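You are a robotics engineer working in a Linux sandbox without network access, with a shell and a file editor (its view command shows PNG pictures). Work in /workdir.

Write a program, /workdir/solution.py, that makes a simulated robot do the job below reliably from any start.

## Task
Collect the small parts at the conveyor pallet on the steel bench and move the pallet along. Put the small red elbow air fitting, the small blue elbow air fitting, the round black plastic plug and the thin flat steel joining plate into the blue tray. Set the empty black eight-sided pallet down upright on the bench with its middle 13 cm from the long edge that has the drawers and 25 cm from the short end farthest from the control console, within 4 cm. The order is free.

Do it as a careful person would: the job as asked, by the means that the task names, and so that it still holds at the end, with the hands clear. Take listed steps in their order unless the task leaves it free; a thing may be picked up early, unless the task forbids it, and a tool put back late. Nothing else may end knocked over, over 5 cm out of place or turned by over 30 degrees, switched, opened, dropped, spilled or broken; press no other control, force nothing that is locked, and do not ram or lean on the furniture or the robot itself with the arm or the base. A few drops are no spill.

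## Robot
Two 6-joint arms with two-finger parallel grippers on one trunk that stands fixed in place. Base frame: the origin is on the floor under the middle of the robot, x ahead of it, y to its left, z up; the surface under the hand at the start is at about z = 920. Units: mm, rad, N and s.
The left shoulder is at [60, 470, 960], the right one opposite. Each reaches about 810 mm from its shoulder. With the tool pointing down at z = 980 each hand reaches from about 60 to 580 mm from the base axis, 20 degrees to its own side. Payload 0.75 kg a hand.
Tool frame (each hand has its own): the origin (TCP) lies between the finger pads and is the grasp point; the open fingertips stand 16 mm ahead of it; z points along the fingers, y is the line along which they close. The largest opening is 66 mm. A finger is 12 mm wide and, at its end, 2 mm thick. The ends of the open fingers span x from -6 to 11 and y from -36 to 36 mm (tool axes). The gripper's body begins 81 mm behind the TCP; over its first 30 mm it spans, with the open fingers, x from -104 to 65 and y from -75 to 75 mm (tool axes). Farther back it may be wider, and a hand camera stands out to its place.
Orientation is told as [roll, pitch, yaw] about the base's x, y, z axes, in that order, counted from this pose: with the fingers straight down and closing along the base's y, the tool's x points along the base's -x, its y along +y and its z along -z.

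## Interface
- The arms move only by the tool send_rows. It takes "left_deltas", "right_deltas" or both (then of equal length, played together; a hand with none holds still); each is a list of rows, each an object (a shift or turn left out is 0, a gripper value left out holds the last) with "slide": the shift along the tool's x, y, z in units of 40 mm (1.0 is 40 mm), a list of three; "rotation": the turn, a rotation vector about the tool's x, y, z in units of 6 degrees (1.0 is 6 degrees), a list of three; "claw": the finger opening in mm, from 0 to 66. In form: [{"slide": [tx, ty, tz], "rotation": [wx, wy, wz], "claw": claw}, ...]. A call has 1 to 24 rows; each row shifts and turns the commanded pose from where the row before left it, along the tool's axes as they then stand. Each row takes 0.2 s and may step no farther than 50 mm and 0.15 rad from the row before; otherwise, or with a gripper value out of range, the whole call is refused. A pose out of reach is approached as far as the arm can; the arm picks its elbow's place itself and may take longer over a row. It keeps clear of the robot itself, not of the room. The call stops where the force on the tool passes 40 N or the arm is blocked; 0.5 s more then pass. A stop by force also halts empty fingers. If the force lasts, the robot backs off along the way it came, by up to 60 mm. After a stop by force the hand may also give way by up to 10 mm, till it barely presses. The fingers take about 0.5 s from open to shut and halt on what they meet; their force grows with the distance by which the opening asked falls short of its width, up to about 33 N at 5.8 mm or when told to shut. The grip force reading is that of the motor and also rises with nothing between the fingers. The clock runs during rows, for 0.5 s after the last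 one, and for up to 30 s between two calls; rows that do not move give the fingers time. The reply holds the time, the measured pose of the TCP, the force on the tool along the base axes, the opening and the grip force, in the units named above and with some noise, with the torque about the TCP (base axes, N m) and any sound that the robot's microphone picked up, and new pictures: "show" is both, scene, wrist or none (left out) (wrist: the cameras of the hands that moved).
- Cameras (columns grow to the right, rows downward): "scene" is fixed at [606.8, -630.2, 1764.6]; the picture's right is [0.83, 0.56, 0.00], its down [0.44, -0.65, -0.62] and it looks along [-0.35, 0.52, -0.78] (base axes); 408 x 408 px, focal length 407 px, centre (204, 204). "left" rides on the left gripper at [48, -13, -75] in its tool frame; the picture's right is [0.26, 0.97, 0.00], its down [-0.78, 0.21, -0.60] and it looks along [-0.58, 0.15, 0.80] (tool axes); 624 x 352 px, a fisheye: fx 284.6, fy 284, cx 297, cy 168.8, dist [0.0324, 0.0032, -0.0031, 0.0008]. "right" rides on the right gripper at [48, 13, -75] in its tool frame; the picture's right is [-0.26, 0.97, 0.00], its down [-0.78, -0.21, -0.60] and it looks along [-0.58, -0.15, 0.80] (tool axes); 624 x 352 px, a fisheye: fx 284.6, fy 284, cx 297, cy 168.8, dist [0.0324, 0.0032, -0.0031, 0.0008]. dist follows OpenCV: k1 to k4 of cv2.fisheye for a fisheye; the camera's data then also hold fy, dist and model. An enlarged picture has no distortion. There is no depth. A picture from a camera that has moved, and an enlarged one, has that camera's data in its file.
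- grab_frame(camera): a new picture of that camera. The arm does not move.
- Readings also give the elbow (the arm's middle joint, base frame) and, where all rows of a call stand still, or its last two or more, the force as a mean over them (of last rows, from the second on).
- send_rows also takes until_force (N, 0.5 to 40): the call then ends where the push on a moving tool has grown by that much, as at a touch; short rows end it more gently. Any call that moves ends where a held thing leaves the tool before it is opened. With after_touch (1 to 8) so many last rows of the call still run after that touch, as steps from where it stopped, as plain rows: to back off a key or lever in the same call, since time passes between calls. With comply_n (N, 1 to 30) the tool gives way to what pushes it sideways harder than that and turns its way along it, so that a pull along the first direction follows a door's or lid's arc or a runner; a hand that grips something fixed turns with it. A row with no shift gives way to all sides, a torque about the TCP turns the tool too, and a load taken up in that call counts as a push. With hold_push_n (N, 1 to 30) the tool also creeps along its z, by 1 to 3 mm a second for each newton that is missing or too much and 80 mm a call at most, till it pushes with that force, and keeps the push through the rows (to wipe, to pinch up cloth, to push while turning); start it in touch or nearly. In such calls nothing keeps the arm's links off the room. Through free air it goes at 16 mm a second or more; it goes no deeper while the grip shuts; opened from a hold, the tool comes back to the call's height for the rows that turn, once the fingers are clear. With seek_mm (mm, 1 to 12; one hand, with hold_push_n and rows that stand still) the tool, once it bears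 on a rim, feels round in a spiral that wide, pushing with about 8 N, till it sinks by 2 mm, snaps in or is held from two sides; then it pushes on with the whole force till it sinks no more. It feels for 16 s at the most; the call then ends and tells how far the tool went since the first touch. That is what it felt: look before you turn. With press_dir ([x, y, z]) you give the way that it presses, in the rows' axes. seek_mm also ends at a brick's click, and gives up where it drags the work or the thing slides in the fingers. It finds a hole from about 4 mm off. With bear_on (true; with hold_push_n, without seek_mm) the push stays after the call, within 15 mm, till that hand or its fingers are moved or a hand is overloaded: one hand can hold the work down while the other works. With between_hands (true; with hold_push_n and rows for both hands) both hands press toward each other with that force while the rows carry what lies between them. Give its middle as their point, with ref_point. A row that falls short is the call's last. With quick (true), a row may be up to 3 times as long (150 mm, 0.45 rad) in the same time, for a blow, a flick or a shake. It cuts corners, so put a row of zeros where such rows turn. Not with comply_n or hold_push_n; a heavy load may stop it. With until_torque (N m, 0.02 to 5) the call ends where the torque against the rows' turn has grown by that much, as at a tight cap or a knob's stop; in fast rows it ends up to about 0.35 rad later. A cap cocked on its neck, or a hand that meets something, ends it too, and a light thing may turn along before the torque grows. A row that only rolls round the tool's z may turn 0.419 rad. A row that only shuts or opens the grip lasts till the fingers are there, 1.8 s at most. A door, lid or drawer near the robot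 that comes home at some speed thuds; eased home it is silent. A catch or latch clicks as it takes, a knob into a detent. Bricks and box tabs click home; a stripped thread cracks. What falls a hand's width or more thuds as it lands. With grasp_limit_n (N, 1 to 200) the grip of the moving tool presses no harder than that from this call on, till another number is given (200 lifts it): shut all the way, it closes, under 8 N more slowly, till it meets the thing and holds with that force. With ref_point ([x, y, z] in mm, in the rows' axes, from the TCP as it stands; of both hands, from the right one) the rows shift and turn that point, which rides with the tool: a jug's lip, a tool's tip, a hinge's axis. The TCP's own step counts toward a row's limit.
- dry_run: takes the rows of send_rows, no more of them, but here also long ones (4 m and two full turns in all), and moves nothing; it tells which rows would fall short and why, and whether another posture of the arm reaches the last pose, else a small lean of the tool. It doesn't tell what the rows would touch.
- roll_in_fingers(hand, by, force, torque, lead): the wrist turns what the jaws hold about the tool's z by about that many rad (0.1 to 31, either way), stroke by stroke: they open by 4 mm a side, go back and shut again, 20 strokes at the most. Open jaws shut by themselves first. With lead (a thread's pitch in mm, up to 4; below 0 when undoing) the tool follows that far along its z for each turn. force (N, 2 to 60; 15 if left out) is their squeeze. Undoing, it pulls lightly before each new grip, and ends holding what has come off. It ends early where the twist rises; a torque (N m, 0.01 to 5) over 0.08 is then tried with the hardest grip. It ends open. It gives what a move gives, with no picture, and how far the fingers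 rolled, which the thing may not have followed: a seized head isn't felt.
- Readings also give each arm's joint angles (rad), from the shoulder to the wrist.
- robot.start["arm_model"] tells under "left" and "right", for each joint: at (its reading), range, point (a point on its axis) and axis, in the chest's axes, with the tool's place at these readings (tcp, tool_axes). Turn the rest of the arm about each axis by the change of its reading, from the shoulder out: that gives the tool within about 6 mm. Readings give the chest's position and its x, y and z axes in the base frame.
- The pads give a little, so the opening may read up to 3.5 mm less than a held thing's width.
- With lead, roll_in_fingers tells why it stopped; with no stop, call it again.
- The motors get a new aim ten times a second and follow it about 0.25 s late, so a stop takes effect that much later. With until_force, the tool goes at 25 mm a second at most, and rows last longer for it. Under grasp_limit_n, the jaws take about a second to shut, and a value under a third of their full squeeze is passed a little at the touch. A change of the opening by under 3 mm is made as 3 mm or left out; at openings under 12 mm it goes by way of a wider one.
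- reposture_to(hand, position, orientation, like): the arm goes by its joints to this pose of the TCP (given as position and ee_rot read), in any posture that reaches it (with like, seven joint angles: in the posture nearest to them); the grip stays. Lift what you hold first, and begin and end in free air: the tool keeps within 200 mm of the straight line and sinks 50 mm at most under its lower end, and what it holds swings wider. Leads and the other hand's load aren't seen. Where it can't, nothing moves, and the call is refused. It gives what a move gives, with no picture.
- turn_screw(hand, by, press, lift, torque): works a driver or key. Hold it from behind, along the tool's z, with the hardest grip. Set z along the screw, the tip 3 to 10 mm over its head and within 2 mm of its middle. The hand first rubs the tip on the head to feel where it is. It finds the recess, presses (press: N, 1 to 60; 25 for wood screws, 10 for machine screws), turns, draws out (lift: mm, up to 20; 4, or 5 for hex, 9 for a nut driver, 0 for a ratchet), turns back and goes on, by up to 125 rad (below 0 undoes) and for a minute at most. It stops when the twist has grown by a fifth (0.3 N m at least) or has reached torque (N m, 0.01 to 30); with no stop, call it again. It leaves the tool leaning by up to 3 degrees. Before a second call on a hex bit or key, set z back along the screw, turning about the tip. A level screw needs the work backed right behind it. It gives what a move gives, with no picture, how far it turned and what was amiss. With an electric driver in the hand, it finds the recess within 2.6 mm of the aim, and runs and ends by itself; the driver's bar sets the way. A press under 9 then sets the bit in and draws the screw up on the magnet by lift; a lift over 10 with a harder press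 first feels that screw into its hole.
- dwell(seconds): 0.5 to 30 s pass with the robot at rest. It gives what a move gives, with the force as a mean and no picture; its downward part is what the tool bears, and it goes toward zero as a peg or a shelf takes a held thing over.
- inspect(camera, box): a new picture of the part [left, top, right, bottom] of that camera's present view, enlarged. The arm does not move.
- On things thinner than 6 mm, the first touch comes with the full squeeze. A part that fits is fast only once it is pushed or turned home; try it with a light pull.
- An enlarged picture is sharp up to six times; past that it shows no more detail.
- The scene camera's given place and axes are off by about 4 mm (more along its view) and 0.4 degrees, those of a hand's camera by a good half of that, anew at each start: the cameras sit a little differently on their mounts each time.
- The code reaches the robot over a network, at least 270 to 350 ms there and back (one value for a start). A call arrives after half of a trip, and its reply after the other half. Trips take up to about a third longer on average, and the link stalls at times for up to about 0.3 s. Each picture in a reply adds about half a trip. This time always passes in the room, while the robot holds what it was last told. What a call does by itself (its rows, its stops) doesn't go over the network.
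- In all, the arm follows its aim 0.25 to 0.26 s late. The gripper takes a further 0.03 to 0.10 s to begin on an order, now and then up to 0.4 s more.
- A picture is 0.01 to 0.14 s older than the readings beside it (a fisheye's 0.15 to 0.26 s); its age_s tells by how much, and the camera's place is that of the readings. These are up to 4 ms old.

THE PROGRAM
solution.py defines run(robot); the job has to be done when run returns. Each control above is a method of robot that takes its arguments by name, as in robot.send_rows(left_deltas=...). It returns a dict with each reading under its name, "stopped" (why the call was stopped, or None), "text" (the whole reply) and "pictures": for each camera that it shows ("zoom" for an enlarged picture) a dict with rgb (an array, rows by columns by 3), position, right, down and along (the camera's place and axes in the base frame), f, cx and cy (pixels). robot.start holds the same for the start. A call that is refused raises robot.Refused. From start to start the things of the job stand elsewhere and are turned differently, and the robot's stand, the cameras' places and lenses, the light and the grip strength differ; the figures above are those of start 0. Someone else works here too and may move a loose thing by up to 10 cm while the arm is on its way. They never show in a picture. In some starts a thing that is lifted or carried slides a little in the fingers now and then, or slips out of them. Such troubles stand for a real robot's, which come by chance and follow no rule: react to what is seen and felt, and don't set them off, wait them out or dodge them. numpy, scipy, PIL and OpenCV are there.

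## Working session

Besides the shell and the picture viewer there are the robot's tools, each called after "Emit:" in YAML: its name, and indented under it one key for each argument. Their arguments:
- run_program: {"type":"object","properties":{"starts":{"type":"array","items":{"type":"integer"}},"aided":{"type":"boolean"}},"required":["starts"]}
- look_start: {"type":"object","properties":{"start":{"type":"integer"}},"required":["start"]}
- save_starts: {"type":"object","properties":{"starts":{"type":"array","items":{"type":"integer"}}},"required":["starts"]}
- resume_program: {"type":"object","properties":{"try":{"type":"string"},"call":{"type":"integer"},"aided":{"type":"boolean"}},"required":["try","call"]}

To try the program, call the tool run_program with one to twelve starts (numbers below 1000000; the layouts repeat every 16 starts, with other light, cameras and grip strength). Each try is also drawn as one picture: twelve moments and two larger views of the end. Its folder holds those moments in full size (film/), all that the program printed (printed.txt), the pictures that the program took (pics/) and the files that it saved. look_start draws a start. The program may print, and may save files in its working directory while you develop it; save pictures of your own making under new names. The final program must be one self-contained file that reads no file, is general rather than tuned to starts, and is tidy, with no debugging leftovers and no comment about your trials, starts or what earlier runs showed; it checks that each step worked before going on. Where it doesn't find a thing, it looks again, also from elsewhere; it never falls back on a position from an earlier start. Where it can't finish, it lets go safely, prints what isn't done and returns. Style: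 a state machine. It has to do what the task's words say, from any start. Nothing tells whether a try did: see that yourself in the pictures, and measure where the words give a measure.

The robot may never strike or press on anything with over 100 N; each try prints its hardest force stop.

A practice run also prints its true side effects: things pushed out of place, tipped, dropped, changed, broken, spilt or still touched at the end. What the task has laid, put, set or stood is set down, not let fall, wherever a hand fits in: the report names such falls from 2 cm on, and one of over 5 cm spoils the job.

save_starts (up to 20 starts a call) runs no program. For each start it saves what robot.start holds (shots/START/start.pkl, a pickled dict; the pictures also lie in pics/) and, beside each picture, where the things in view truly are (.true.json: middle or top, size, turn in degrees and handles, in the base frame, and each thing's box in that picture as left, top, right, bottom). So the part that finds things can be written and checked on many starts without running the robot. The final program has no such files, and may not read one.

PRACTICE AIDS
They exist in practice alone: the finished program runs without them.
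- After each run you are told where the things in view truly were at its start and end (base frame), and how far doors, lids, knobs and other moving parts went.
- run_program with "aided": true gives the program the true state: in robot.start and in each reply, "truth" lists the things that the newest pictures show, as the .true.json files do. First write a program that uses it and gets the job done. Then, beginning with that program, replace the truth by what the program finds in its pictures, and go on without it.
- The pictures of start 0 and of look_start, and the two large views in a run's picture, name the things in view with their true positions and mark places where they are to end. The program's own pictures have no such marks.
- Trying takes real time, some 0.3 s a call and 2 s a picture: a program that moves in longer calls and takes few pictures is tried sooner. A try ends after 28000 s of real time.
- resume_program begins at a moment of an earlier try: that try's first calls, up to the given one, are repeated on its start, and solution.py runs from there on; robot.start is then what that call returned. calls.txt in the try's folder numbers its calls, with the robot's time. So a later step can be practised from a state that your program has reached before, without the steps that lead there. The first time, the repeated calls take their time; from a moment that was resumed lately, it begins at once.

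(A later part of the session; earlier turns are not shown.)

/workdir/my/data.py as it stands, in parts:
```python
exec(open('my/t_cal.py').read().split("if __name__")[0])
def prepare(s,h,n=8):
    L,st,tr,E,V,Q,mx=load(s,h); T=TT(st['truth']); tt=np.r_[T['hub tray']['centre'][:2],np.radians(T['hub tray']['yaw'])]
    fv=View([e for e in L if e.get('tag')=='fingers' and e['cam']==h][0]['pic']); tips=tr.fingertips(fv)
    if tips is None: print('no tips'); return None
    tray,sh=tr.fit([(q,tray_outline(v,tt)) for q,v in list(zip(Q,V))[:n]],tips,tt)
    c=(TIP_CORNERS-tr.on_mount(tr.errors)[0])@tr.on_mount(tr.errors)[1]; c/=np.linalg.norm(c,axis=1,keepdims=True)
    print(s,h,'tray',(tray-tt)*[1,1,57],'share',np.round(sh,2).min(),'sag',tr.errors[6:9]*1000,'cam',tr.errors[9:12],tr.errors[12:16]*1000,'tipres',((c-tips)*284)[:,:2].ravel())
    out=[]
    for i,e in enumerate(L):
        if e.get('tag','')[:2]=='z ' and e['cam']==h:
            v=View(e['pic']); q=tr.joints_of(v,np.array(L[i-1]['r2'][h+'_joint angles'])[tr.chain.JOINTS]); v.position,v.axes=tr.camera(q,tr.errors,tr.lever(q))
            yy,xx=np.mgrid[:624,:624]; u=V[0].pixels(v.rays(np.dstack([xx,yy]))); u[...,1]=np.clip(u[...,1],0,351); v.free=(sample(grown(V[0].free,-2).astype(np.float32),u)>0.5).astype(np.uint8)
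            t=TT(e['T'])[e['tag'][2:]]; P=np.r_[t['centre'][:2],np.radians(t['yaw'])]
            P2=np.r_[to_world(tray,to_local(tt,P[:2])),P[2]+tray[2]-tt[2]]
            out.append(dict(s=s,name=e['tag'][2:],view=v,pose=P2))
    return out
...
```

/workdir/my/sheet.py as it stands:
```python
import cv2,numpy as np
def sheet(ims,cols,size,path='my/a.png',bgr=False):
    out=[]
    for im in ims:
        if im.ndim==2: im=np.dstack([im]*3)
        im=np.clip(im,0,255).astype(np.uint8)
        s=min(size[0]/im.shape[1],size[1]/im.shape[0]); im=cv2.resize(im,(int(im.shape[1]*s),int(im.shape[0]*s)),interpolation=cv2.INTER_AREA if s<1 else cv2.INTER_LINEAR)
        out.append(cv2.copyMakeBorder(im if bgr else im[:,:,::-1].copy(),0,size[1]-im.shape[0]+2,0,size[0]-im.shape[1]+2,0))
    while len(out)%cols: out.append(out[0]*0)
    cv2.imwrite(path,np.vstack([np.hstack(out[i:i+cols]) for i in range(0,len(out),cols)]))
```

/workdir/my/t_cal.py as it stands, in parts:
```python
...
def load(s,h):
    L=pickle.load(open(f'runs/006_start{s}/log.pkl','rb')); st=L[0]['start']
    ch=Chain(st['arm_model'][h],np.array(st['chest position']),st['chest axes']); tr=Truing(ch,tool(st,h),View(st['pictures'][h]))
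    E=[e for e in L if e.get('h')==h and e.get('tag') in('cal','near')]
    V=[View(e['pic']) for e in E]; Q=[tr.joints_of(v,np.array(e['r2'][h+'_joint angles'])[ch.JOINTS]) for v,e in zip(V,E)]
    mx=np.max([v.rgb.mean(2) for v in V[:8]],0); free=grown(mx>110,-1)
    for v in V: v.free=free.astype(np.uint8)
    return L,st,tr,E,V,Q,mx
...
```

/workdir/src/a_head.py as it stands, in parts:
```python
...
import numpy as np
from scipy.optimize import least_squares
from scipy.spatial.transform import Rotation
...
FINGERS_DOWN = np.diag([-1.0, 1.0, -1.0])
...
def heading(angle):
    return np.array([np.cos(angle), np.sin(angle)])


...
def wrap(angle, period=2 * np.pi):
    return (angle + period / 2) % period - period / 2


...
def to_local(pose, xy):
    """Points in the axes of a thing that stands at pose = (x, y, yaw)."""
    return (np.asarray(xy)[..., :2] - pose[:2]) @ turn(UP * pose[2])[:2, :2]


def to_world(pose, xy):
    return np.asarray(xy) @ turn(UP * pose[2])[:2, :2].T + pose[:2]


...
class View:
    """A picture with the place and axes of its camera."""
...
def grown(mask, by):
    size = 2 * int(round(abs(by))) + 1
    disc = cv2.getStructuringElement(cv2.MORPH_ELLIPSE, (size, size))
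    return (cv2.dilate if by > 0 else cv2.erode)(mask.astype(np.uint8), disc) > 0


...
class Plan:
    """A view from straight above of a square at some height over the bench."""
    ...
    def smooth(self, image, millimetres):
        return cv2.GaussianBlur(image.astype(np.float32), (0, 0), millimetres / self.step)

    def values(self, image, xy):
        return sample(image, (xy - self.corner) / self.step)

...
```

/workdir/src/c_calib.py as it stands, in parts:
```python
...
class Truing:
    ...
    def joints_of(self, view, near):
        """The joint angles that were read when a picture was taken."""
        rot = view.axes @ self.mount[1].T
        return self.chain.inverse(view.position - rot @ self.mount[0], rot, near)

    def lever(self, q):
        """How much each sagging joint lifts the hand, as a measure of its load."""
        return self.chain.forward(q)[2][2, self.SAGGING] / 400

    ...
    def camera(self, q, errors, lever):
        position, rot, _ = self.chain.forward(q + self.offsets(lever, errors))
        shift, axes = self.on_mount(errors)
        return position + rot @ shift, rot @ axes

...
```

View /workdir/my/a.png

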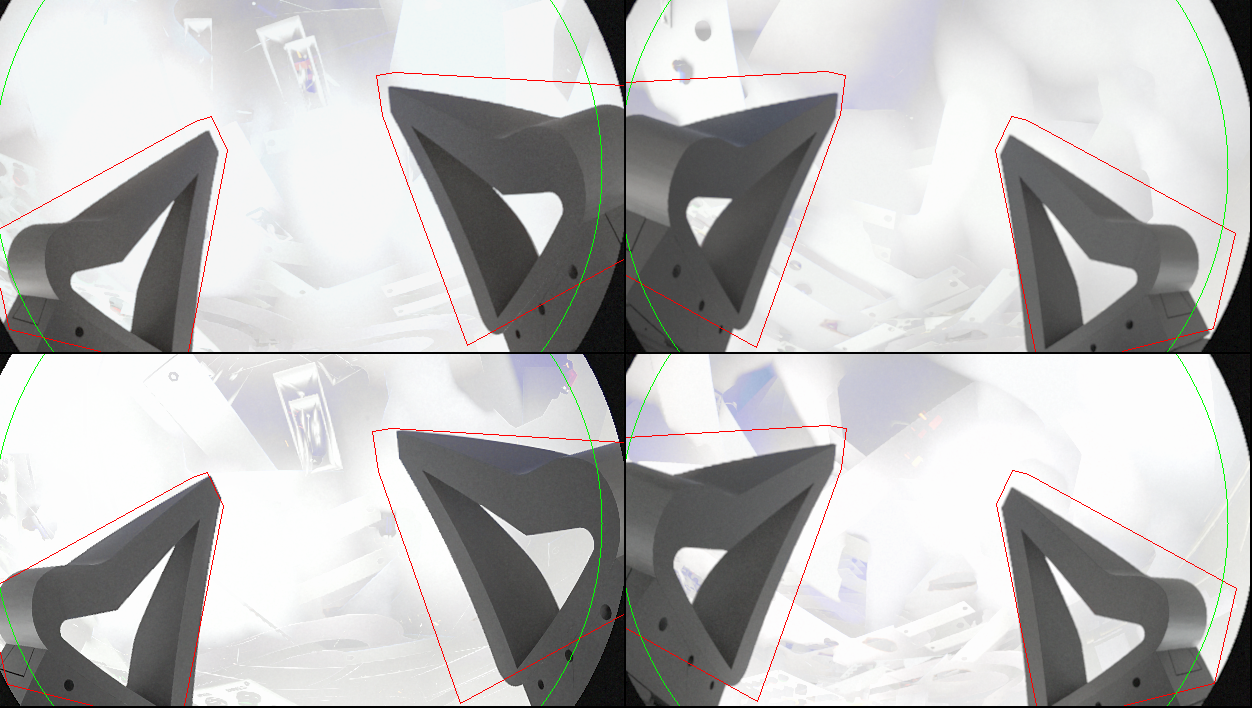

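```bash
cd /workdir; cat > src/d_shapes.py <<'E'


# ---------------------------------------------------------------- shapes of the things

OTHER = 9           # a part of a shape whose looks don't count
PALLET_CORNERS = np.array([[69, 31], [31, 69], [-31, 69], [-69, 31],
                           [-69, -31], [-31, -69], [31, -69], [69, -31]], float)
STUDS = [31.5 * heading(np.radians(15 + 60 * k)) for k in range(6)]


def solid(inside, low, high, part, step):
    """Points (x, y, height, part) on the skin of the body where inside(x, y, height) holds."""
    axes = [np.arange(a - step, b + 1.5 * step, step) for a, b in zip(low, high)]
    grid = np.stack(np.meshgrid(*axes, indexing='ij'), axis=-1)
    filled = inside(*np.moveaxis(grid, -1, 0)) & np.all((grid > np.array(low) - 0.01) & (grid < np.array(high) + 0.01), -1)
    skin = grid[filled & ~binary_erosion(filled)]
    return np.c_[skin, np.full(len(skin), part)]


def rod(axis, centre, span, radius, part, step=0.3):
    """A cylinder along one axis, about a centre given in the other two."""
    others = [k for k in range(3) if k != axis]
    low, high = np.full(3, float(span[0])), np.full(3, float(span[1]))
    low[others], high[others] = np.subtract(centre, radius), np.add(centre, radius)
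    return solid(lambda *p: np.hypot(p[others[0]] - centre[0], p[others[1]] - centre[1]) <= radius,
                 low, high, part, step)


def ramp(value, none, full):
    return np.clip((value - none) / (full - none), 0, 1).astype(np.float32)


def colours(plan):
    """The picture's channels, each as a share of the pixel's brightness."""
    return np.moveaxis(plan.rgb / (plan.rgb.max(axis=2, keepdims=True) + 20), 2, 0)


def brassy(plan):
    red, green, blue = colours(plan)
    return ramp(np.minimum(green - blue, 3 * (red - green) + 0.2), 0.1, 0.25)


def reddish(plan):
    red, green, blue = colours(plan)
    return ramp(red - green - np.abs(green - blue), 0.05, 0.25)


def bluish(plan):
    red, _, blue = colours(plan)
    return ramp(blue - red, 0.12, 0.32)


def dark(plan, span):
    """Where it is much darker than the brightest places within this many mm."""
    shade = plan.smooth(plan.rgb.max(axis=2), 0.4)
    size = 2 * int(span / plan.step / 2) + 1
    around = cv2.morphologyEx(shade, cv2.MORPH_CLOSE, np.ones((size, size), np.uint8))
    return ramp(shade / (around + 1), 0.72, 0.48)


def edges(plan):
    shade = plan.smooth(np.log(plan.rgb[..., 0] + 20), 0.7 * plan.step)
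    slope = np.hypot(*np.gradient(shade))
    floor = np.median(slope[plan.seen]) if plan.seen.any() else 0
    return ramp(slope, 2 * floor, 2 * floor + 0.02)


class Shape:
    """What a thing looks like: points on its skin, and a look for each numbered part."""

    def __init__(self, parts, looks, level, period, band, handed=False):
        points = np.vstack(parts)
        self.points = points[np.argsort(points[:, 2], kind='stable')]
        self.looks, self.level, self.period, self.band = looks, level, period, band
        self.hands = (1, -1) if handed else (1,)
        self.radius = np.linalg.norm(points[:, :2], axis=1).max()

    def kernels(self, plan, pose, base):
        """For each part, weights that compare its place with a band around it."""
        xy = self.points[:, :2] * [1, pose[3]]
        offsets = plan.offsets(np.c_[xy, self.points[:, 2] + base], pose[:2], pose[2]) / plan.step
        half = int(np.abs(offsets).max() + self.band / plan.step) + 2
        cells = np.round(offsets).astype(int) + half
        drawing = np.zeros((2 * half + 1, 2 * half + 1), np.uint8)
        drawing[cells[:, 1], cells[:, 0]] = self.points[:, 3]
        for part in range(1, len(self.looks) + 1):
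            inside = drawing == part
            band = grown(inside, self.band / plan.step) & (drawing == 0)
            yield (inside / inside.sum() - band / band.sum()).astype(np.float32)

    def match(self, plan, centre, poses, base):
        """For each place of the plan: the best score, and the index of its (yaw, hand)."""
        looks = [np.where(plan.seen, look(plan), 0).astype(np.float32) for look in self.looks]
        scores = []
        for pose in poses:
            parts = [cv2.filter2D(look, -1, kernel, borderType=cv2.BORDER_CONSTANT)
                     for look, kernel in zip(looks, self.kernels(plan, np.r_[centre, pose], base))]
            scores.append((np.min(parts, axis=0) + np.mean(parts, axis=0)) / 2)
        return np.max(scores, axis=0), np.argmax(scores, axis=0)

    def best(self, view, centre, reach, step, poses, base, count=1):
        plan = Plan(view, centre, reach + self.radius + 2 * self.band + 10, base + self.level, step)
        scores, which = self.match(plan, centre[:2], poses, base)
        scores[np.abs(plan.xy - centre[:2]).max(axis=2) > reach] = -1
        for _ in range(count):
            peak = np.unravel_index(scores.argmax(), scores.shape)
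            yield scores[peak], np.r_[plan.xy[peak], poses[which[peak]]]
            scores[np.linalg.norm(plan.xy - plan.xy[peak], axis=2) < self.radius] = -1

    def search(self, view, centre, reach, base=0.0, count=1):
        """The best matches within reach of a centre, as (score, [x, y, yaw, hand])."""
        coarse = np.radians(10)
        poses = [(yaw, hand) for yaw in np.arange(0, self.period, coarse) for hand in self.hands]
        found = []
        for score, pose in self.best(view, centre, reach, 1.0, poses, base, count):
            if score > 0.2:
                turns = np.linspace(-coarse, coarse, 11) if self.period > coarse else [0]
                found += self.best(view, pose, 4, 0.5, [(pose[2] + a, pose[3]) for a in turns], base)
        return sorted(found, key=lambda match: -match[0])


def fitting_shape(colour):
    parts = [rod(0, (8.3, 7.3), (-10.5, 9.5), 6.75, 1), rod(1, (-7, 7.3), (-3, 8.3), 5.75, 1),
             rod(0, (8.3, 7.3), (9.8, 13.5), 7.4, OTHER),
             rod(1, (-7, 7.3), (-8.5, -3.3), 7.0, 2), rod(1, (-7, 7.3), (-15.5, -8.5), 4.75, 2)]
    return Shape(parts, [colour, brassy], 7.3, 2 * np.pi, 3.0, handed=True)


def plug_shape():
    return Shape([rod(2, (0, 0), (0, 6), 11.65, 1)], [lambda plan: dark(plan, 45)], 6.0, 0.1, 3.0)


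def plate_shape():
    def frame(part, test):
        return solid(test, (-13.5, -32.5, 3), (13.5, 32.5, 3), part, 0.3)
    parts = [frame(OTHER, lambda x, y, h: h > 0),
             frame(1, lambda x, y, h: (np.abs(np.abs(x) - 11) < 1) & (np.abs(y) < 29)),
             frame(2, lambda x, y, h: (np.abs(np.abs(y) - 30) < 1) & (np.abs(x) < 10))]
    return Shape(parts, [edges, edges], 3.0, np.pi, 6.0)


def pallet_shape():
    def octagon(x, y, h):
        return np.abs(x) + np.abs(y) <= 100
    parts = [solid(octagon, (-69, -69, 20), (69, 69, 30), 1, 0.6), rod(2, (0, 0), (30, 52), 39, 1, 0.6)]
    parts += [rod(2, (0, y), (0, 20), 20.5, 1, 0.6) for y in (-56, 56)]
    return Shape(parts, [lambda plan: dark(plan, 200)], 30.0, np.pi, 6.0)
E
sed -i 's/^from scipy.optimize/from scipy.ndimage import binary_erosion\nfrom scipy.optimize/' src/a_head.py
cat > my/lib.py <<'E'
import sys,pickle,time,glob; sys.path.insert(0,'my')
for f in sorted(glob.glob('src/[a-z]_*.py')): exec(open(f).read())
from sheet import sheet
np.set_printoptions(precision=1,suppress=True,linewidth=200)
def tool(r,h): return np.array(r[h+'_position']),Rotation.from_euler('xyz',r[h+'_ee_rot']).as_matrix()@FINGERS_DOWN
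def TT(t): return {x['name']+('R' if x['name']=='air fitting' and x['centre'][2]>980 else ''):x for x in t}
def asview(d):
    v=View.__new__(View); v.__dict__=d; return v
E
python - <<'E'
import re
s=open('/workdir/my/data.py').read()
s=s.replace("if tips is None: print('no tips'); return None","""if tips is None:
        tips=(TIP_CORNERS-tr.mount[0])@tr.mount[1]; tips/=np.linalg.norm(tips,axis=1,keepdims=True)""")
open('/workdir/my/data.py','w').write(s)
E
python my/data.py | cut -c1-150
cat > my/t_det.py <<'E'
exec(open('my/lib.py').read())
t=time.time()
S={'air fitting':(fitting_shape(bluish),0),'air fittingR':(fitting_shape(reddish),64),'plastic plug':(plug_shape(),0),'joining plate':(plate_shape(),0),'conveyor pallet':(pallet_shape(),0)}
print(time.time()-t,{k:len(v[0].points) for k,v in S.items()})
A=pickle.load(open('my/near.pkl','rb'))
for n in sys.argv[1:] or S:
    sh,base=S[n]; print(n); t=time.time()
    for a in A:
        if a['name']!=n: continue
        r=sh.search(asview(a['view']),a['pose'][:2],50,base,2)
        if not r: print(a['s'],'none'); continue
        sc,p=r[0]; print(a['s'],'%.2f'%sc,'2nd %.2f'%(r[1][0] if len(r)>1 else 0),to_local(a['pose'],p[:2]),'%.0f'%np.degrees(wrap(p[2]-a['pose'][2],sh.period)),p[3],end=' | ')
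    print('%.1fs'%(time.time()-t))
E
python my/t_det.py
```

```text
17 right tray [ 2.2 -0.5  0.3] share 0.53 sag [-5.   5.3  7.7] cam [ 0.5 -0.4  1.5] [ 1.9 -2.  -1.   4.5] tipres [ 0.8  1.5 -0.3 -1.1 -0.1  0.4 -0.2 -
17 left tray [ 2.5 -6.   0.3] share 0.75 sag [-5.1 -3.4  6.5] cam [-0.1 -0.5  0.1] [-5.4  1.1 -0.8  5.1] tipres [-0.2  0.2 -0.1  0.2 -0.1 -0.1 -0.1 -0
22 right tray [-6.2 -3.5 -0.3] share 0.96 sag [-7.5  2.7  4.8] cam [-5.1 -1.7  6. ] [-1.9 -1.1  0.7  4.1] tipres [ 0.6  0.1 -0.2 -0.7 -0.   1.3 -0.8 -
22 left tray [ 1.7 -2.1 -0. ] share 0.58 sag [-4.6 -0.2  6.3] cam [ 0.   0.2 -0.2] [1.9 0.8 0.2 4.7] tipres [ 0.2  0.   0.2  0.1 -0.1  0.1 -0.1  0.1]
24 right tray [-1.6  0.2 -0.2] share 0.93 sag [-3.  -3.6  3.2] cam [ 0.7  1.5 -2.2] [ 5.1 -3.6 -1.1  2.3] tipres [ 0.3  1.6 -0.3 -1.2  0.6  0.5 -0.1 -
24 left tray [ 0.2 -2.3  0.2] share 0.56 sag [-8.8  1.5 11.4] cam [-0.1 -0.3  0.1] [-3.5  0.5 -0.6  5. ] tipres [-0.2  0.  -0.2 -0.  -0.  -0.1 -0.  -0
30 right tray [-6.  -1.8 -0.5] share 0.82 sag [-3.2 -0.4  6.1] cam [ 1.6 -1.6  1.9] [-0.8 -1.2 -3.3  4.2] tipres [ 0.3  1.7 -0.3 -0.4 -0.2 -0.3 -0.3 -
30 left tray [ 5.4 -3.5 -0.5] share 0.92 sag [-9.6 -0.2  7.7] cam [ 2.7  1.4 -0.4] [4.3 0.8 1.3 5.1] tipres [ 0.2  0.2  0.2 -0.8 -0.6  1.7  0.6 -1. ]
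36 right tray [ 1.4  4.6 -0.3] share 0.76 sag [-5.1 -2.5  8.3] cam [-0.5 -0.7 -0.1] [-1.  -2.1 -0.   2.8] tipres [ 0.2  1.  -0.5 -0.9 -0.1  0.7 -0.3 -
36 left tray [ 0.   0.7 -0.1] share 0.87 sag [-6.1 -2.9  7. ] cam [ 0.1 -0.1  0.3] [-1.3 -2.9 -0.   6.2] tipres [-0.2 -0.1 -0.2 -0.1  0.2 -0.1  0.2 -0
43 right tray [-5.7 -1.7 -0.5] share 0.9 sag [-7.5 -0.6  7.2] cam [-3.5 -5.   2.4] [-1.2 -0.2  0.3  3.8] tipres [ 0.5  1.2 -0.4 -1.  -0.1  0.9 -0.8 -0
43 left tray [-1.9 -1.4  0.5] share 0.68 sag [-5.8  8.4 18.3] cam [-0.3  0.1 -0.7] [2.2 7.1 0.2 7.6] tipres [ 0.5  0.3  0.5  0.4 -0.2  0.3 -0.3  0.3]
0.14373183250427246 {'air fitting': 31655, 'air fittingR': 31655, 'plastic plug': 13577, 'joining plate': 23073, 'conveyor pallet': 166140}
air fitting
17 0.86 2nd 0.00 [-0.1 -0.6] -0 1.0 | 17 0.86 2nd 0.00 [ 0.1 -0.2] 2 1.0 | 22 0.70 2nd 0.00 [1.  1.4] 1 1.0 | 22 0.71 2nd 0.00 [1.  1.4] -1 1.0 | 24 0.85 2nd 0.00 [-0.7 -0. ] 0 1.0 | 24 0.85 2nd 0.00 [-0.1  0.2] 0 1.0 | 30 0.78 2nd 0.00 [0.7 2. ] 3 1.0 | 30 0.77 2nd 0.00 [2.6 0.9] 1 1.0 | 36 0.85 2nd 0.00 [-1.1  0.1] 0 1.0 | 36 0.84 2nd 0.00 [-1.3  0.5] 0 1.0 | 43 0.87 2nd 0.00 [1.7 0.7] 0 1.0 | 43 0.86 2nd 0.00 [1.5 0. ] 0 1.0 | 5.0s
air fittingR
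17 0.82 2nd 0.00 [-2.3 -0.6] -0 1.0 | 17 0.84 2nd 0.00 [-1.9 -0.1] -0 1.0 | 22 0.88 2nd 0.00 [-0.3  0.2] 1 1.0 | 22 0.87 2nd 0.00 [-0.6  0.7] 1 1.0 | 24 0.84 2nd 0.52 [-3.1  0.4] 3 1.0 | 24 0.84 2nd 0.21 [-2.6  0.2] 3 1.0 | 30 0.81 2nd 0.21 [-2.8 -1.6] 1 1.0 | 30 0.82 2nd 0.21 [-2.6 -1.2] 1 1.0 | 36 0.88 2nd 0.00 [ 0.4 -0.6] 1 1.0 | 36 0.88 2nd 0.20 [ 1.  -1.5] -1 1.0 | 43 0.87 2nd 0.00 [-0.6  2.7] 2 1.0 | 43 0.87 2nd 0.00 [-1.3  3.4] 2 1.0 | 5.3s
plastic plug
17 0.90 2nd 0.29 [ 1.8 -0.8] 0 1.0 | 17 0.87 2nd 0.43 [ 2.8 -0.8] 0 1.0 | 22 0.94 2nd 0.37 [ 0.1 -0.4] 1 1.0 | 22 0.93 2nd 0.34 [ 0.4 -0.7] 1 1.0 | 24 0.90 2nd 0.00 [ 0.5 -0.6] 2 1.0 | 24 0.87 2nd 0.00 [-0.4 -1.1] 2 1.0 | 30 0.90 2nd 0.29 [-2.   0.9] 3 1.0 | 30 0.89 2nd 0.34 [-3.1  0.9] 3 1.0 | 36 0.86 2nd 0.29 [-1.3  0.1] 1 1.0 | 36 0.85 2nd 0.35 [-1.2  0.5] 1 1.0 | 43 0.95 2nd 0.32 [ 0.1 -0.3] -2 1.0 | 43 0.94 2nd 0.00 [-0.5 -0.6] -2 1.0 | 0.2s
joining plate
17 0.81 2nd 0.35 [-1.5 -2.7] -0 1.0 | 17 0.80 2nd 0.35 [-1.5 -2.7] -0 1.0 | 22 0.84 2nd 0.19 [-1.7 -3.2] -1 1.0 | 22 0.77 2nd 0.00 [-1.7 -3.2] -1 1.0 | 24 0.85 2nd 0.24 [ 0.1 -1. ] -1 1.0 | 24 0.84 2nd 0.32 [-0.5 -1.3] -1 1.0 | 30 0.87 2nd 0.20 [-0.6  3.1] -0 1.0 | 30 0.85 2nd 0.25 [-0.2  3.5] -0 1.0 | 36 0.84 2nd 0.00 [ 0.9 -0.9] -1 1.0 | 36 0.86 2nd 0.00 [ 0.4 -0.9] 1 1.0 | 43 0.86 2nd 0.00 [-0.6 -1.7] -1 1.0 | 43 0.76 2nd 0.21 [-0.4 -2.1] -1 1.0 | 3.5s
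conveyor pallet
17 0.67 2nd 0.00 [-3.4  0.4] -0 1.0 | 22 0.59 2nd 0.00 [0.1 0.4] -89 1.0 | 24 0.50 2nd 0.20 [-23.   -4.5] 47 1.0 | 30 0.64 2nd 0.00 [-2.5 -2.3] 89 1.0 | 36 0.74 2nd 0.00 [-0.2 -0.8] -1 1.0 | 43 0.63 2nd 0.00 [-1.   3.7] -48 1.0 | 3.4s
```

```bash
cd /workdir; cat > my/v6.py <<'E'
exec(open('my/lib.py').read())
A=[a for a in pickle.load(open('my/near.pkl','rb')) if a['name']=='conveyor pallet']
r1=[];r2=[];r3=[]
for a in A:
    p=Plan(asview(a['view']),a['pose'],110,30,0.7); sh=p.rgb.max(2)
    lv=np.percentile(sh[p.seen],85)
    r1.append(p.rgb*p.seen[...,None]); r2.append(np.clip(sh/lv,0,1)*255*p.seen); 
    p=Plan(asview(a['view']),a['pose'],50,52,0.33); sh=p.smooth(p.rgb.max(2),0.4); r3.append(np.clip(sh/lv*2.5,0,1)*255)
    print(lv,[round(float(p.values(sh,to_world(a['pose'],np.array([s])))[0])/lv,2) for s in STUDS])
sheet(r1+r2+r3,6,(310,310))
E
python my/v6.py
```

```text
215.98393 [np.float32(0.18), np.float32(0.23), np.float32(0.46), np.float32(0.58), np.float32(0.34), np.float32(0.21)]
216.77579 [np.float32(0.58), np.float32(0.38), np.float32(0.33), np.float32(0.21), np.float32(0.25), np.float32(0.27)]
219.5313 [np.float32(0.24), np.float32(0.24), np.float32(0.28), np.float32(0.2), np.float32(0.32), np.float32(0.33)]
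223.29362 [np.float32(0.34), np.float32(0.49), np.float32(0.52), np.float32(0.45), np.float32(0.3), np.float32(0.27)]
228.18529 [np.float32(0.17), np.float32(0.21), np.float32(0.27), np.float32(0.3), np.float32(0.17), np.float32(0.14)]
211.24905 [np.float32(0.37), np.float32(0.49), np.float32(0.39), np.float32(0.26), np.float32(0.23), np.float32(0.25)]
```

View /workdir/my/a.png

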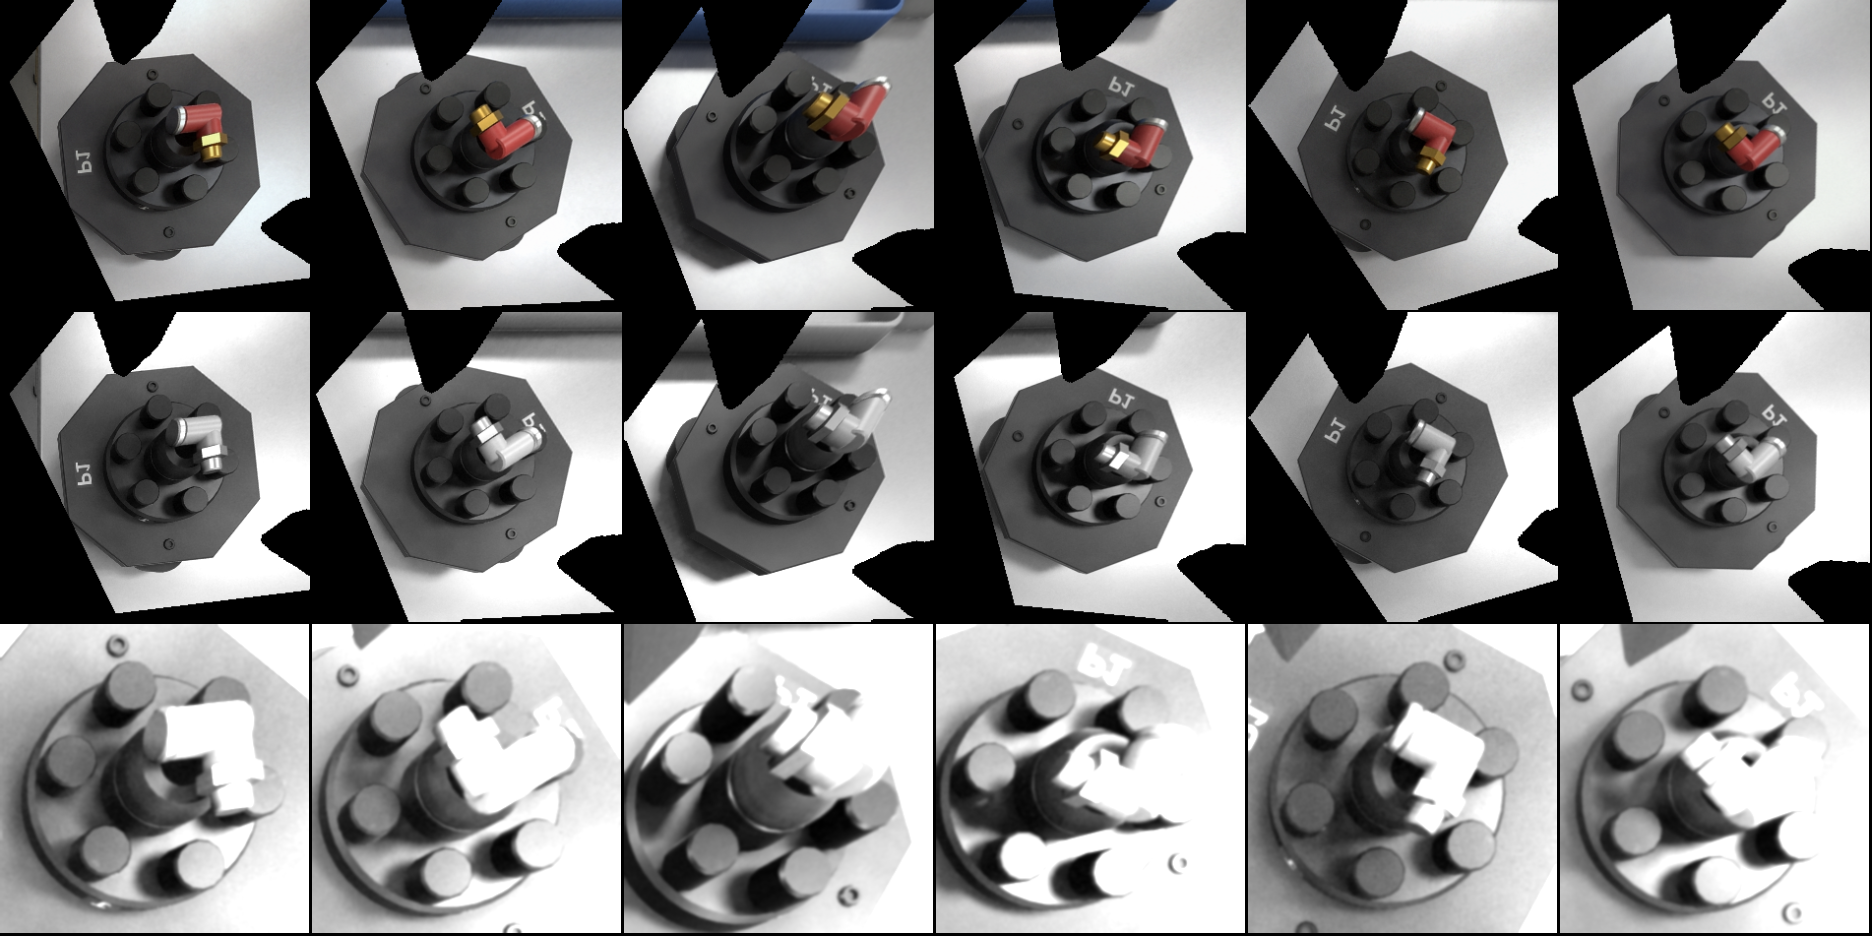

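```bash
cd /workdir; python - <<'E'
s=open('src/d_shapes.py').read()
i=s.index('def pallet_shape')
s=s[:i]+'''def pallet_shape():
    def rim(x, y, h):
        return np.abs(np.maximum(np.maximum(np.abs(x), np.abs(y)) - 69, (np.abs(x) + np.abs(y) - 100) / 1.414)) < 1.2

    def studs(x, y, h):
        return np.abs(np.min([np.hypot(x - a, y - b) for a, b in STUDS], axis=0) - 8) < 0.9
    parts = [solid(rim, (-71, -71, 30), (71, 71, 30), 1, 0.3), solid(studs, (-42, -42, 52), (42, 42, 52), 2, 0.3),
             rod(2, (0, 0), (40, 60), 16, OTHER)]
    return Shape(parts, [edges, edges], 52.0, np.pi, 4.0)
'''
s=s.replace("coarse = np.radians(10)","coarse = min(np.radians(10), 6 / self.radius)")
open('src/d_shapes.py','w').write(s)
E
python my/t_det.py 'conveyor pallet'
cat > my/t_scene.py <<'E'
exec(open('my/lib.py').read())
S={'air fitting':(fitting_shape(bluish),0),'air fittingR':(fitting_shape(reddish),64),'plastic plug':(plug_shape(),0),'joining plate':(plate_shape(),0),'conveyor pallet':(pallet_shape(),0)}
for n in sys.argv[1:] or S:
  sh,base=S[n]; print(n); t=time.time()
  for s in (17,22,24,30,36,43):
    L=pickle.load(open(f'runs/006_start{s}/log.pkl','rb')); E=[e for e in L if e.get('tag')=='tile']; T=TT(L[0]['start']['truth'])
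    for e in E: T.update(TT(e['T']))
    P=np.array(T[n]['centre'][:2]); R=[]
    for e,c in zip(E,([380,-400],[380,-220],[560,-400],[560,-220],T['conveyor pallet']['centre'][:2])):
        R+=sh.search(View(e['pic']),np.array(c,float),130,base,2)
    good=[r for r in R if np.hypot(*(r[1][:2]-P))<20]; bad=[r for r in R if np.hypot(*(r[1][:2]-P))>=20]
    g=max(good,key=lambda r:r[0]) if good else None; b=max(bad,key=lambda r:r[0]) if bad else None
    print(s,g and ('%.2f'%g[0],g[1][:2]-P,round(np.degrees(wrap(g[1][2]-np.radians(T[n]['yaw']),sh.period)))),'bad',b and ('%.2f'%b[0],b[1][:2]))
  print('%.1fs'%(time.time()-t))
E
python my/t_scene.py
```

```text
0.17848539352416992 {'air fitting': 31655, 'air fittingR': 31655, 'plastic plug': 13577, 'joining plate': 23073, 'conveyor pallet': 55591}
conveyor pallet
17 0.43 2nd 0.00 [-4.   0.7] -1 1.0 | 22 0.49 2nd 0.00 [0.1 0.5] 1 1.0 | 24 0.43 2nd 0.00 [0.1 1. ] -0 1.0 | 30 0.39 2nd 0.00 [-2.6 -1.2] 0 1.0 | 36 0.48 2nd 0.00 [-0.1 -0.4] -0 1.0 | 43 0.40 2nd 0.00 [-0.3  3. ] -0 1.0 | 4.9s
air fitting
17 ('0.81', array([2.4, 3.4]), 0) bad None
22 ('0.88', array([ 7.9, -0.6]), -1) bad ('0.20', array([ 633.9, -267.6]))
24 ('0.56', array([ -2.6, -10.1]), 0) bad ('0.33', array([ 472.4, -470.1]))
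30 ('0.63', array([-10.1,   0.4]), 0) bad None
36 ('0.68', array([-9.6, -4.1]), 0) bad None
43 ('0.68', array([-2.6, -4.1]), 4) bad None
31.5s
air fittingR
17 ('0.46', array([6.4, 5.4]), -6) bad None
22 ('0.76', array([10.9, -0.1]), 3) bad None
24 ('0.81', array([-0.6, -9.6]), 1) bad None
30 ('0.59', array([-6.6, -0.1]), 1) bad None
36 ('0.69', array([-5.1, -2.1]), 5) bad None
43 ('0.75', array([-4.1, -3.6]), 2) bad None
32.3s
plastic plug
17 ('0.94', array([2.7, 4.2]), 0) bad ('0.53', array([341.7, 241.7]))
22 ('0.94', array([10.2, -0.3]), 0) bad ('0.58', array([ 676.7, -186.8]))
24 ('0.50', array([-4.3, -7.8]), 2) bad ('0.54', array([ 250.2, -435.3]))
30 ('0.92', array([-9.3,  1.2]), 2) bad ('0.54', array([ 282.7, -267.3]))
36 ('0.96', array([-10.3,  -3.8]), 1) bad ('0.44', array([397.2,  67.7]))
43 ('0.90', array([-2.8, -2.8]), -3) bad ('0.50', array([454.7, 216.7]))
1.1s
joining plate
17 ('0.79', array([3.6, 4.1]), 2) bad ('0.56', array([ 345.1, -269.4]))
22 ('0.82', array([9.1, 0.1]), -2) bad ('0.50', array([ 655.1, -189.9]))
24 ('0.73', array([ -5.4, -10.4]), 0) bad ('0.43', array([646.1, -91.9]))
30 ('0.82', array([-9.9, -0.4]), 0) bad ('0.45', array([ 301.1, -389.9]))
36 ('0.75', array([-7.9, -4.4]), 1) bad ('0.35', array([ 579.6, -222.4]))
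43 ('0.57', array([-2.4, -1.9]), 3) bad ('0.43', array([ 429.6, -344.9]))
13.6s
conveyor pallet
17 ('0.53', array([0.9, 8.9]), 0) bad None
22 ('0.41', array([9.4, 0.4]), 0) bad None
24 ('0.45', array([ 1.9, -8.1]), -1) bad None
30 ('0.44', array([-7.1,  1.4]), 0) bad None
36 ('0.48', array([-7.1, -1.1]), -1) bad None
43 ('0.49', array([-6.1, -5.1]), 0) bad None
26.6s
```

```bash
cd /workdir; cat > my/v7.py <<'E'
exec(open('my/lib.py').read())
r=[[],[],[],[]]
for s in (17,22,24,30,36,43):
    L=pickle.load(open(f'runs/006_start{s}/log.pkl','rb')); E=[e for e in L if e.get('tag')=='tile']
    p=Plan(View(E[0]['pic']),[380,-400],150,3,1.0)
    r[0].append(p.rgb); r[1].append(dark(p,45)*255); r[2].append(edges(p)*255); r[3].append(np.dstack([reddish(p),brassy(p),bluish(p)])*255)
sheet(sum(r,[]),6,(300,300))
E
python my/v7.py
```

```text
(no output)
```

View /workdir/my/a.png

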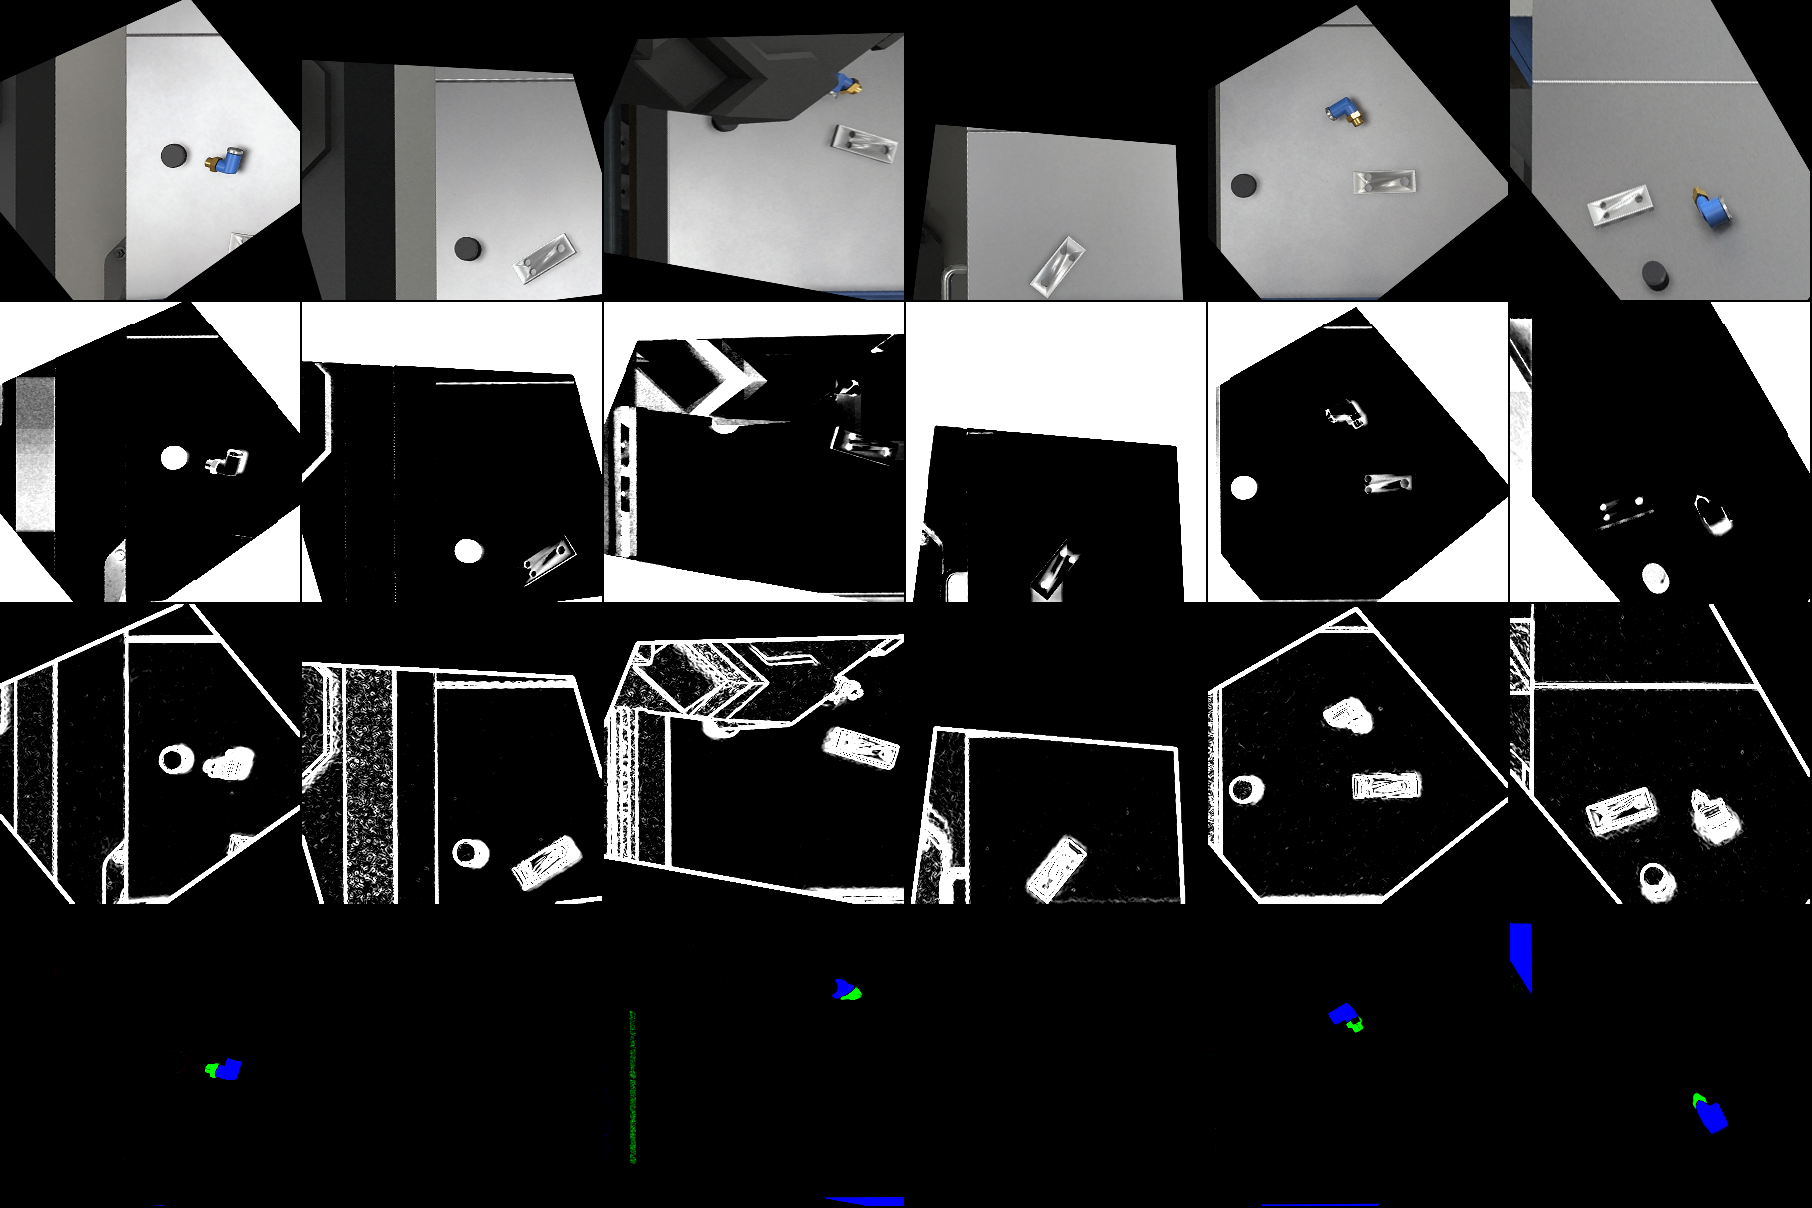

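```bash
cd /workdir; cat > my/v8.py <<'E'
exec(open('my/data.py').read().split("if __name__")[0].replace("    out=[]\n","    return L,tr\n    out=[]\n"))
r=[[],[],[]]
for s in (17,22,24,30,36,43):
    L,tr=prepare(s,'left'); E=[e for e in L if e.get('tag')=='corner']
    for k,e in enumerate(E):
        v=View(e['pic']); q=tr.joints_of(v,np.array(e['r2']['left_joint angles'])[tr.chain.JOINTS]); v.position,v.axes=tr.camera(q,tr.errors,tr.lever(q))
        r[k].append(Plan(v,[380,480],225,0,1.5).rgb)
sheet(sum(r,[]),6,(300,300))
E
python my/v8.py >/dev/null
```

```text
Traceback (most recent call last):
  File "/workdir/my/v8.py", line 1, in <module>
    exec(open('my/data.py').read().split("if __name__")[0].replace("    out=[]\n","    return L,tr\n    out=[]\n"))
    ~~~~^^^^^^^^^^^^^^^^^^^^^^^^^^^^^^^^^^^^^^^^^^^^^^^^^^^^^^^^^^^^^^^^^^^^^^^^^^^^^^^^^^^^^^^^^^^^^^^^^^^^^^^^^^^
  File "<string>", line 1
    exec(open('my/t_cal.py').read().split("
                                          ^
SyntaxError: unterminated string literal (detected at line 1)
```

View /workdir/my/a.png

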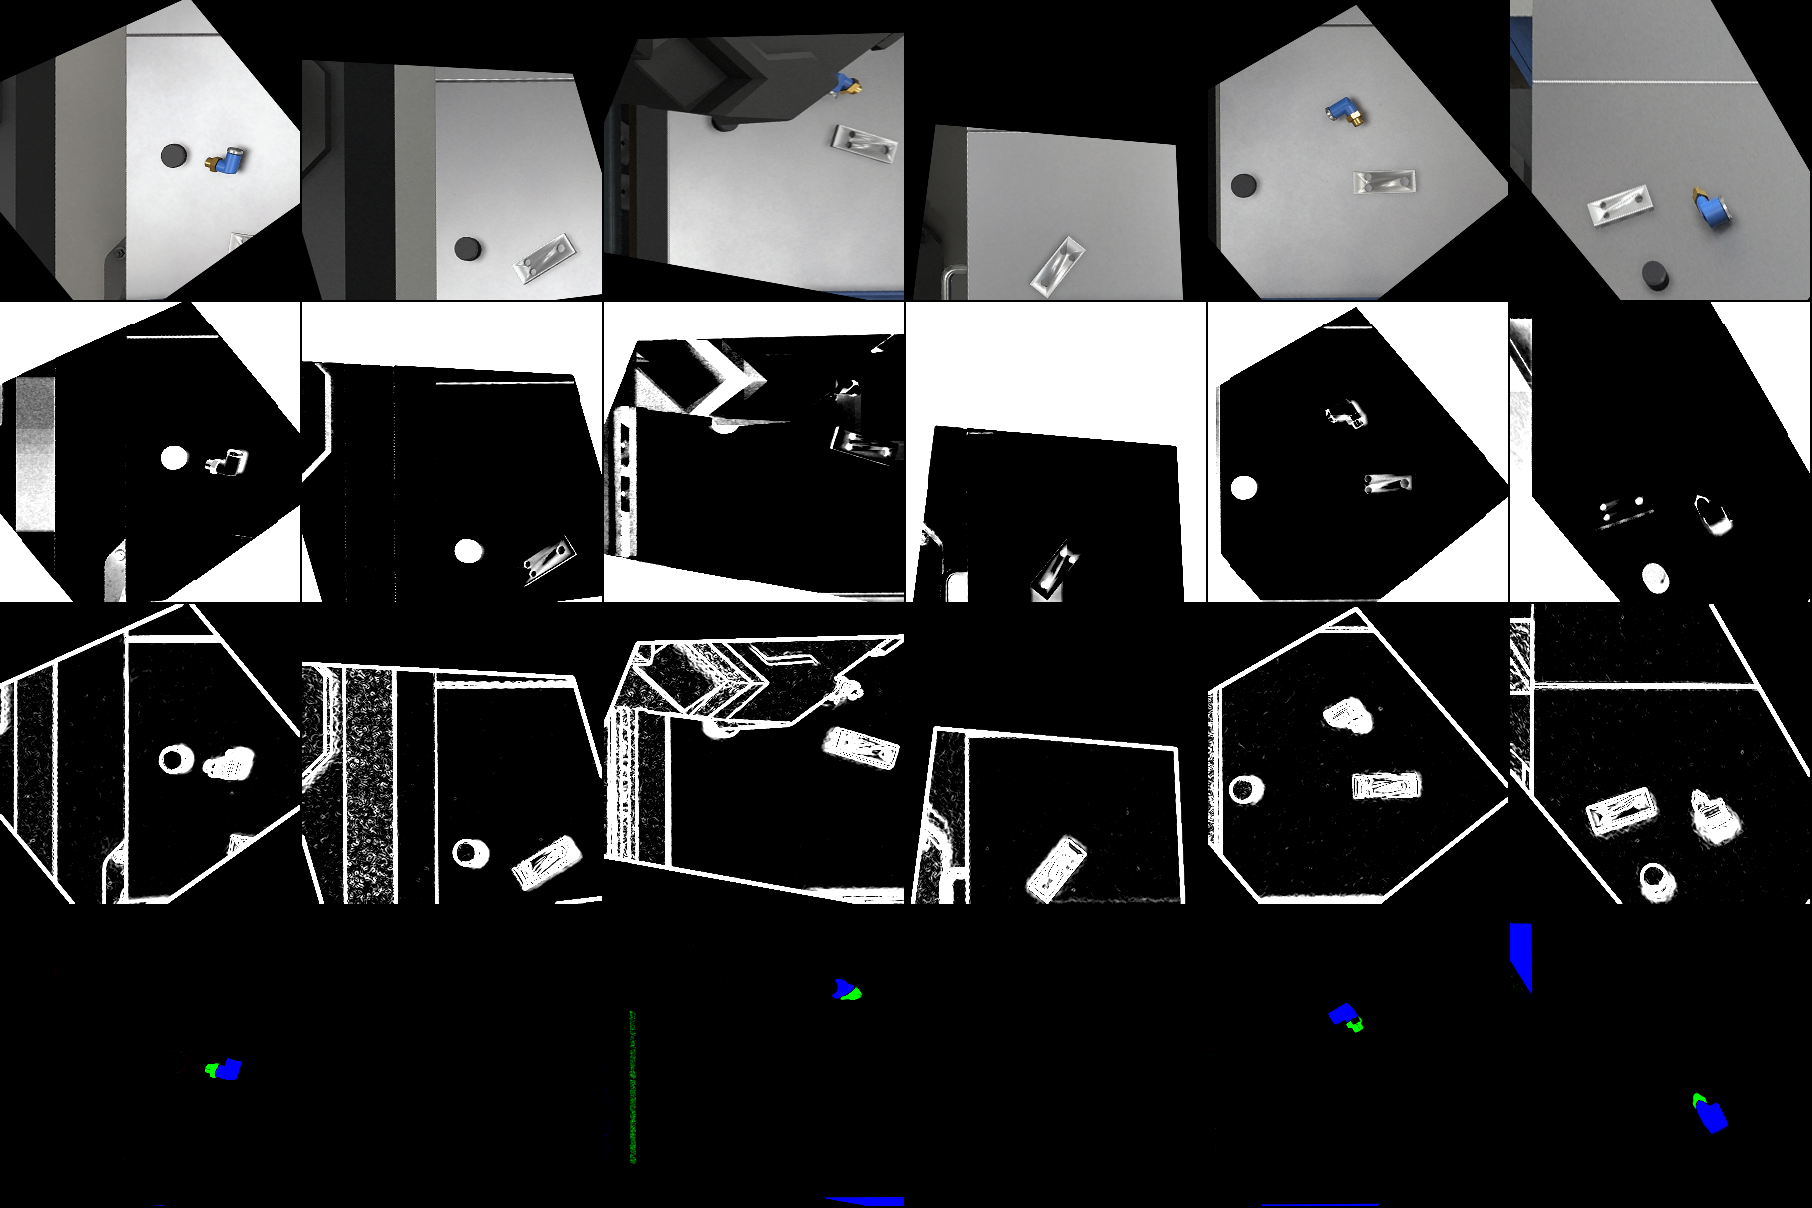

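```bash
cd /workdir; cat > my/v8.py <<'E'
exec(open('my/data.py').read().split("\nif __name__")[0].replace("    out=[]\n","    return L,tr\n    out=[]\n"))
r=[[],[],[]]
for s in (17,22,24,30,36,43):
    L,tr=prepare(s,'left'); E=[e for e in L if e.get('tag')=='corner']
    for k,e in enumerate(E):
        v=View(e['pic']); q=tr.joints_of(v,np.array(e['r2']['left_joint angles'])[tr.chain.JOINTS]); v.position,v.axes=tr.camera(q,tr.errors,tr.lever(q))
        r[k].append(Plan(v,[380,480],225,0,1.5).rgb)
sheet(sum(r,[]),6,(240,240))
E
python my/v8.py >/dev/null && echo ok
```

```text
ok
```

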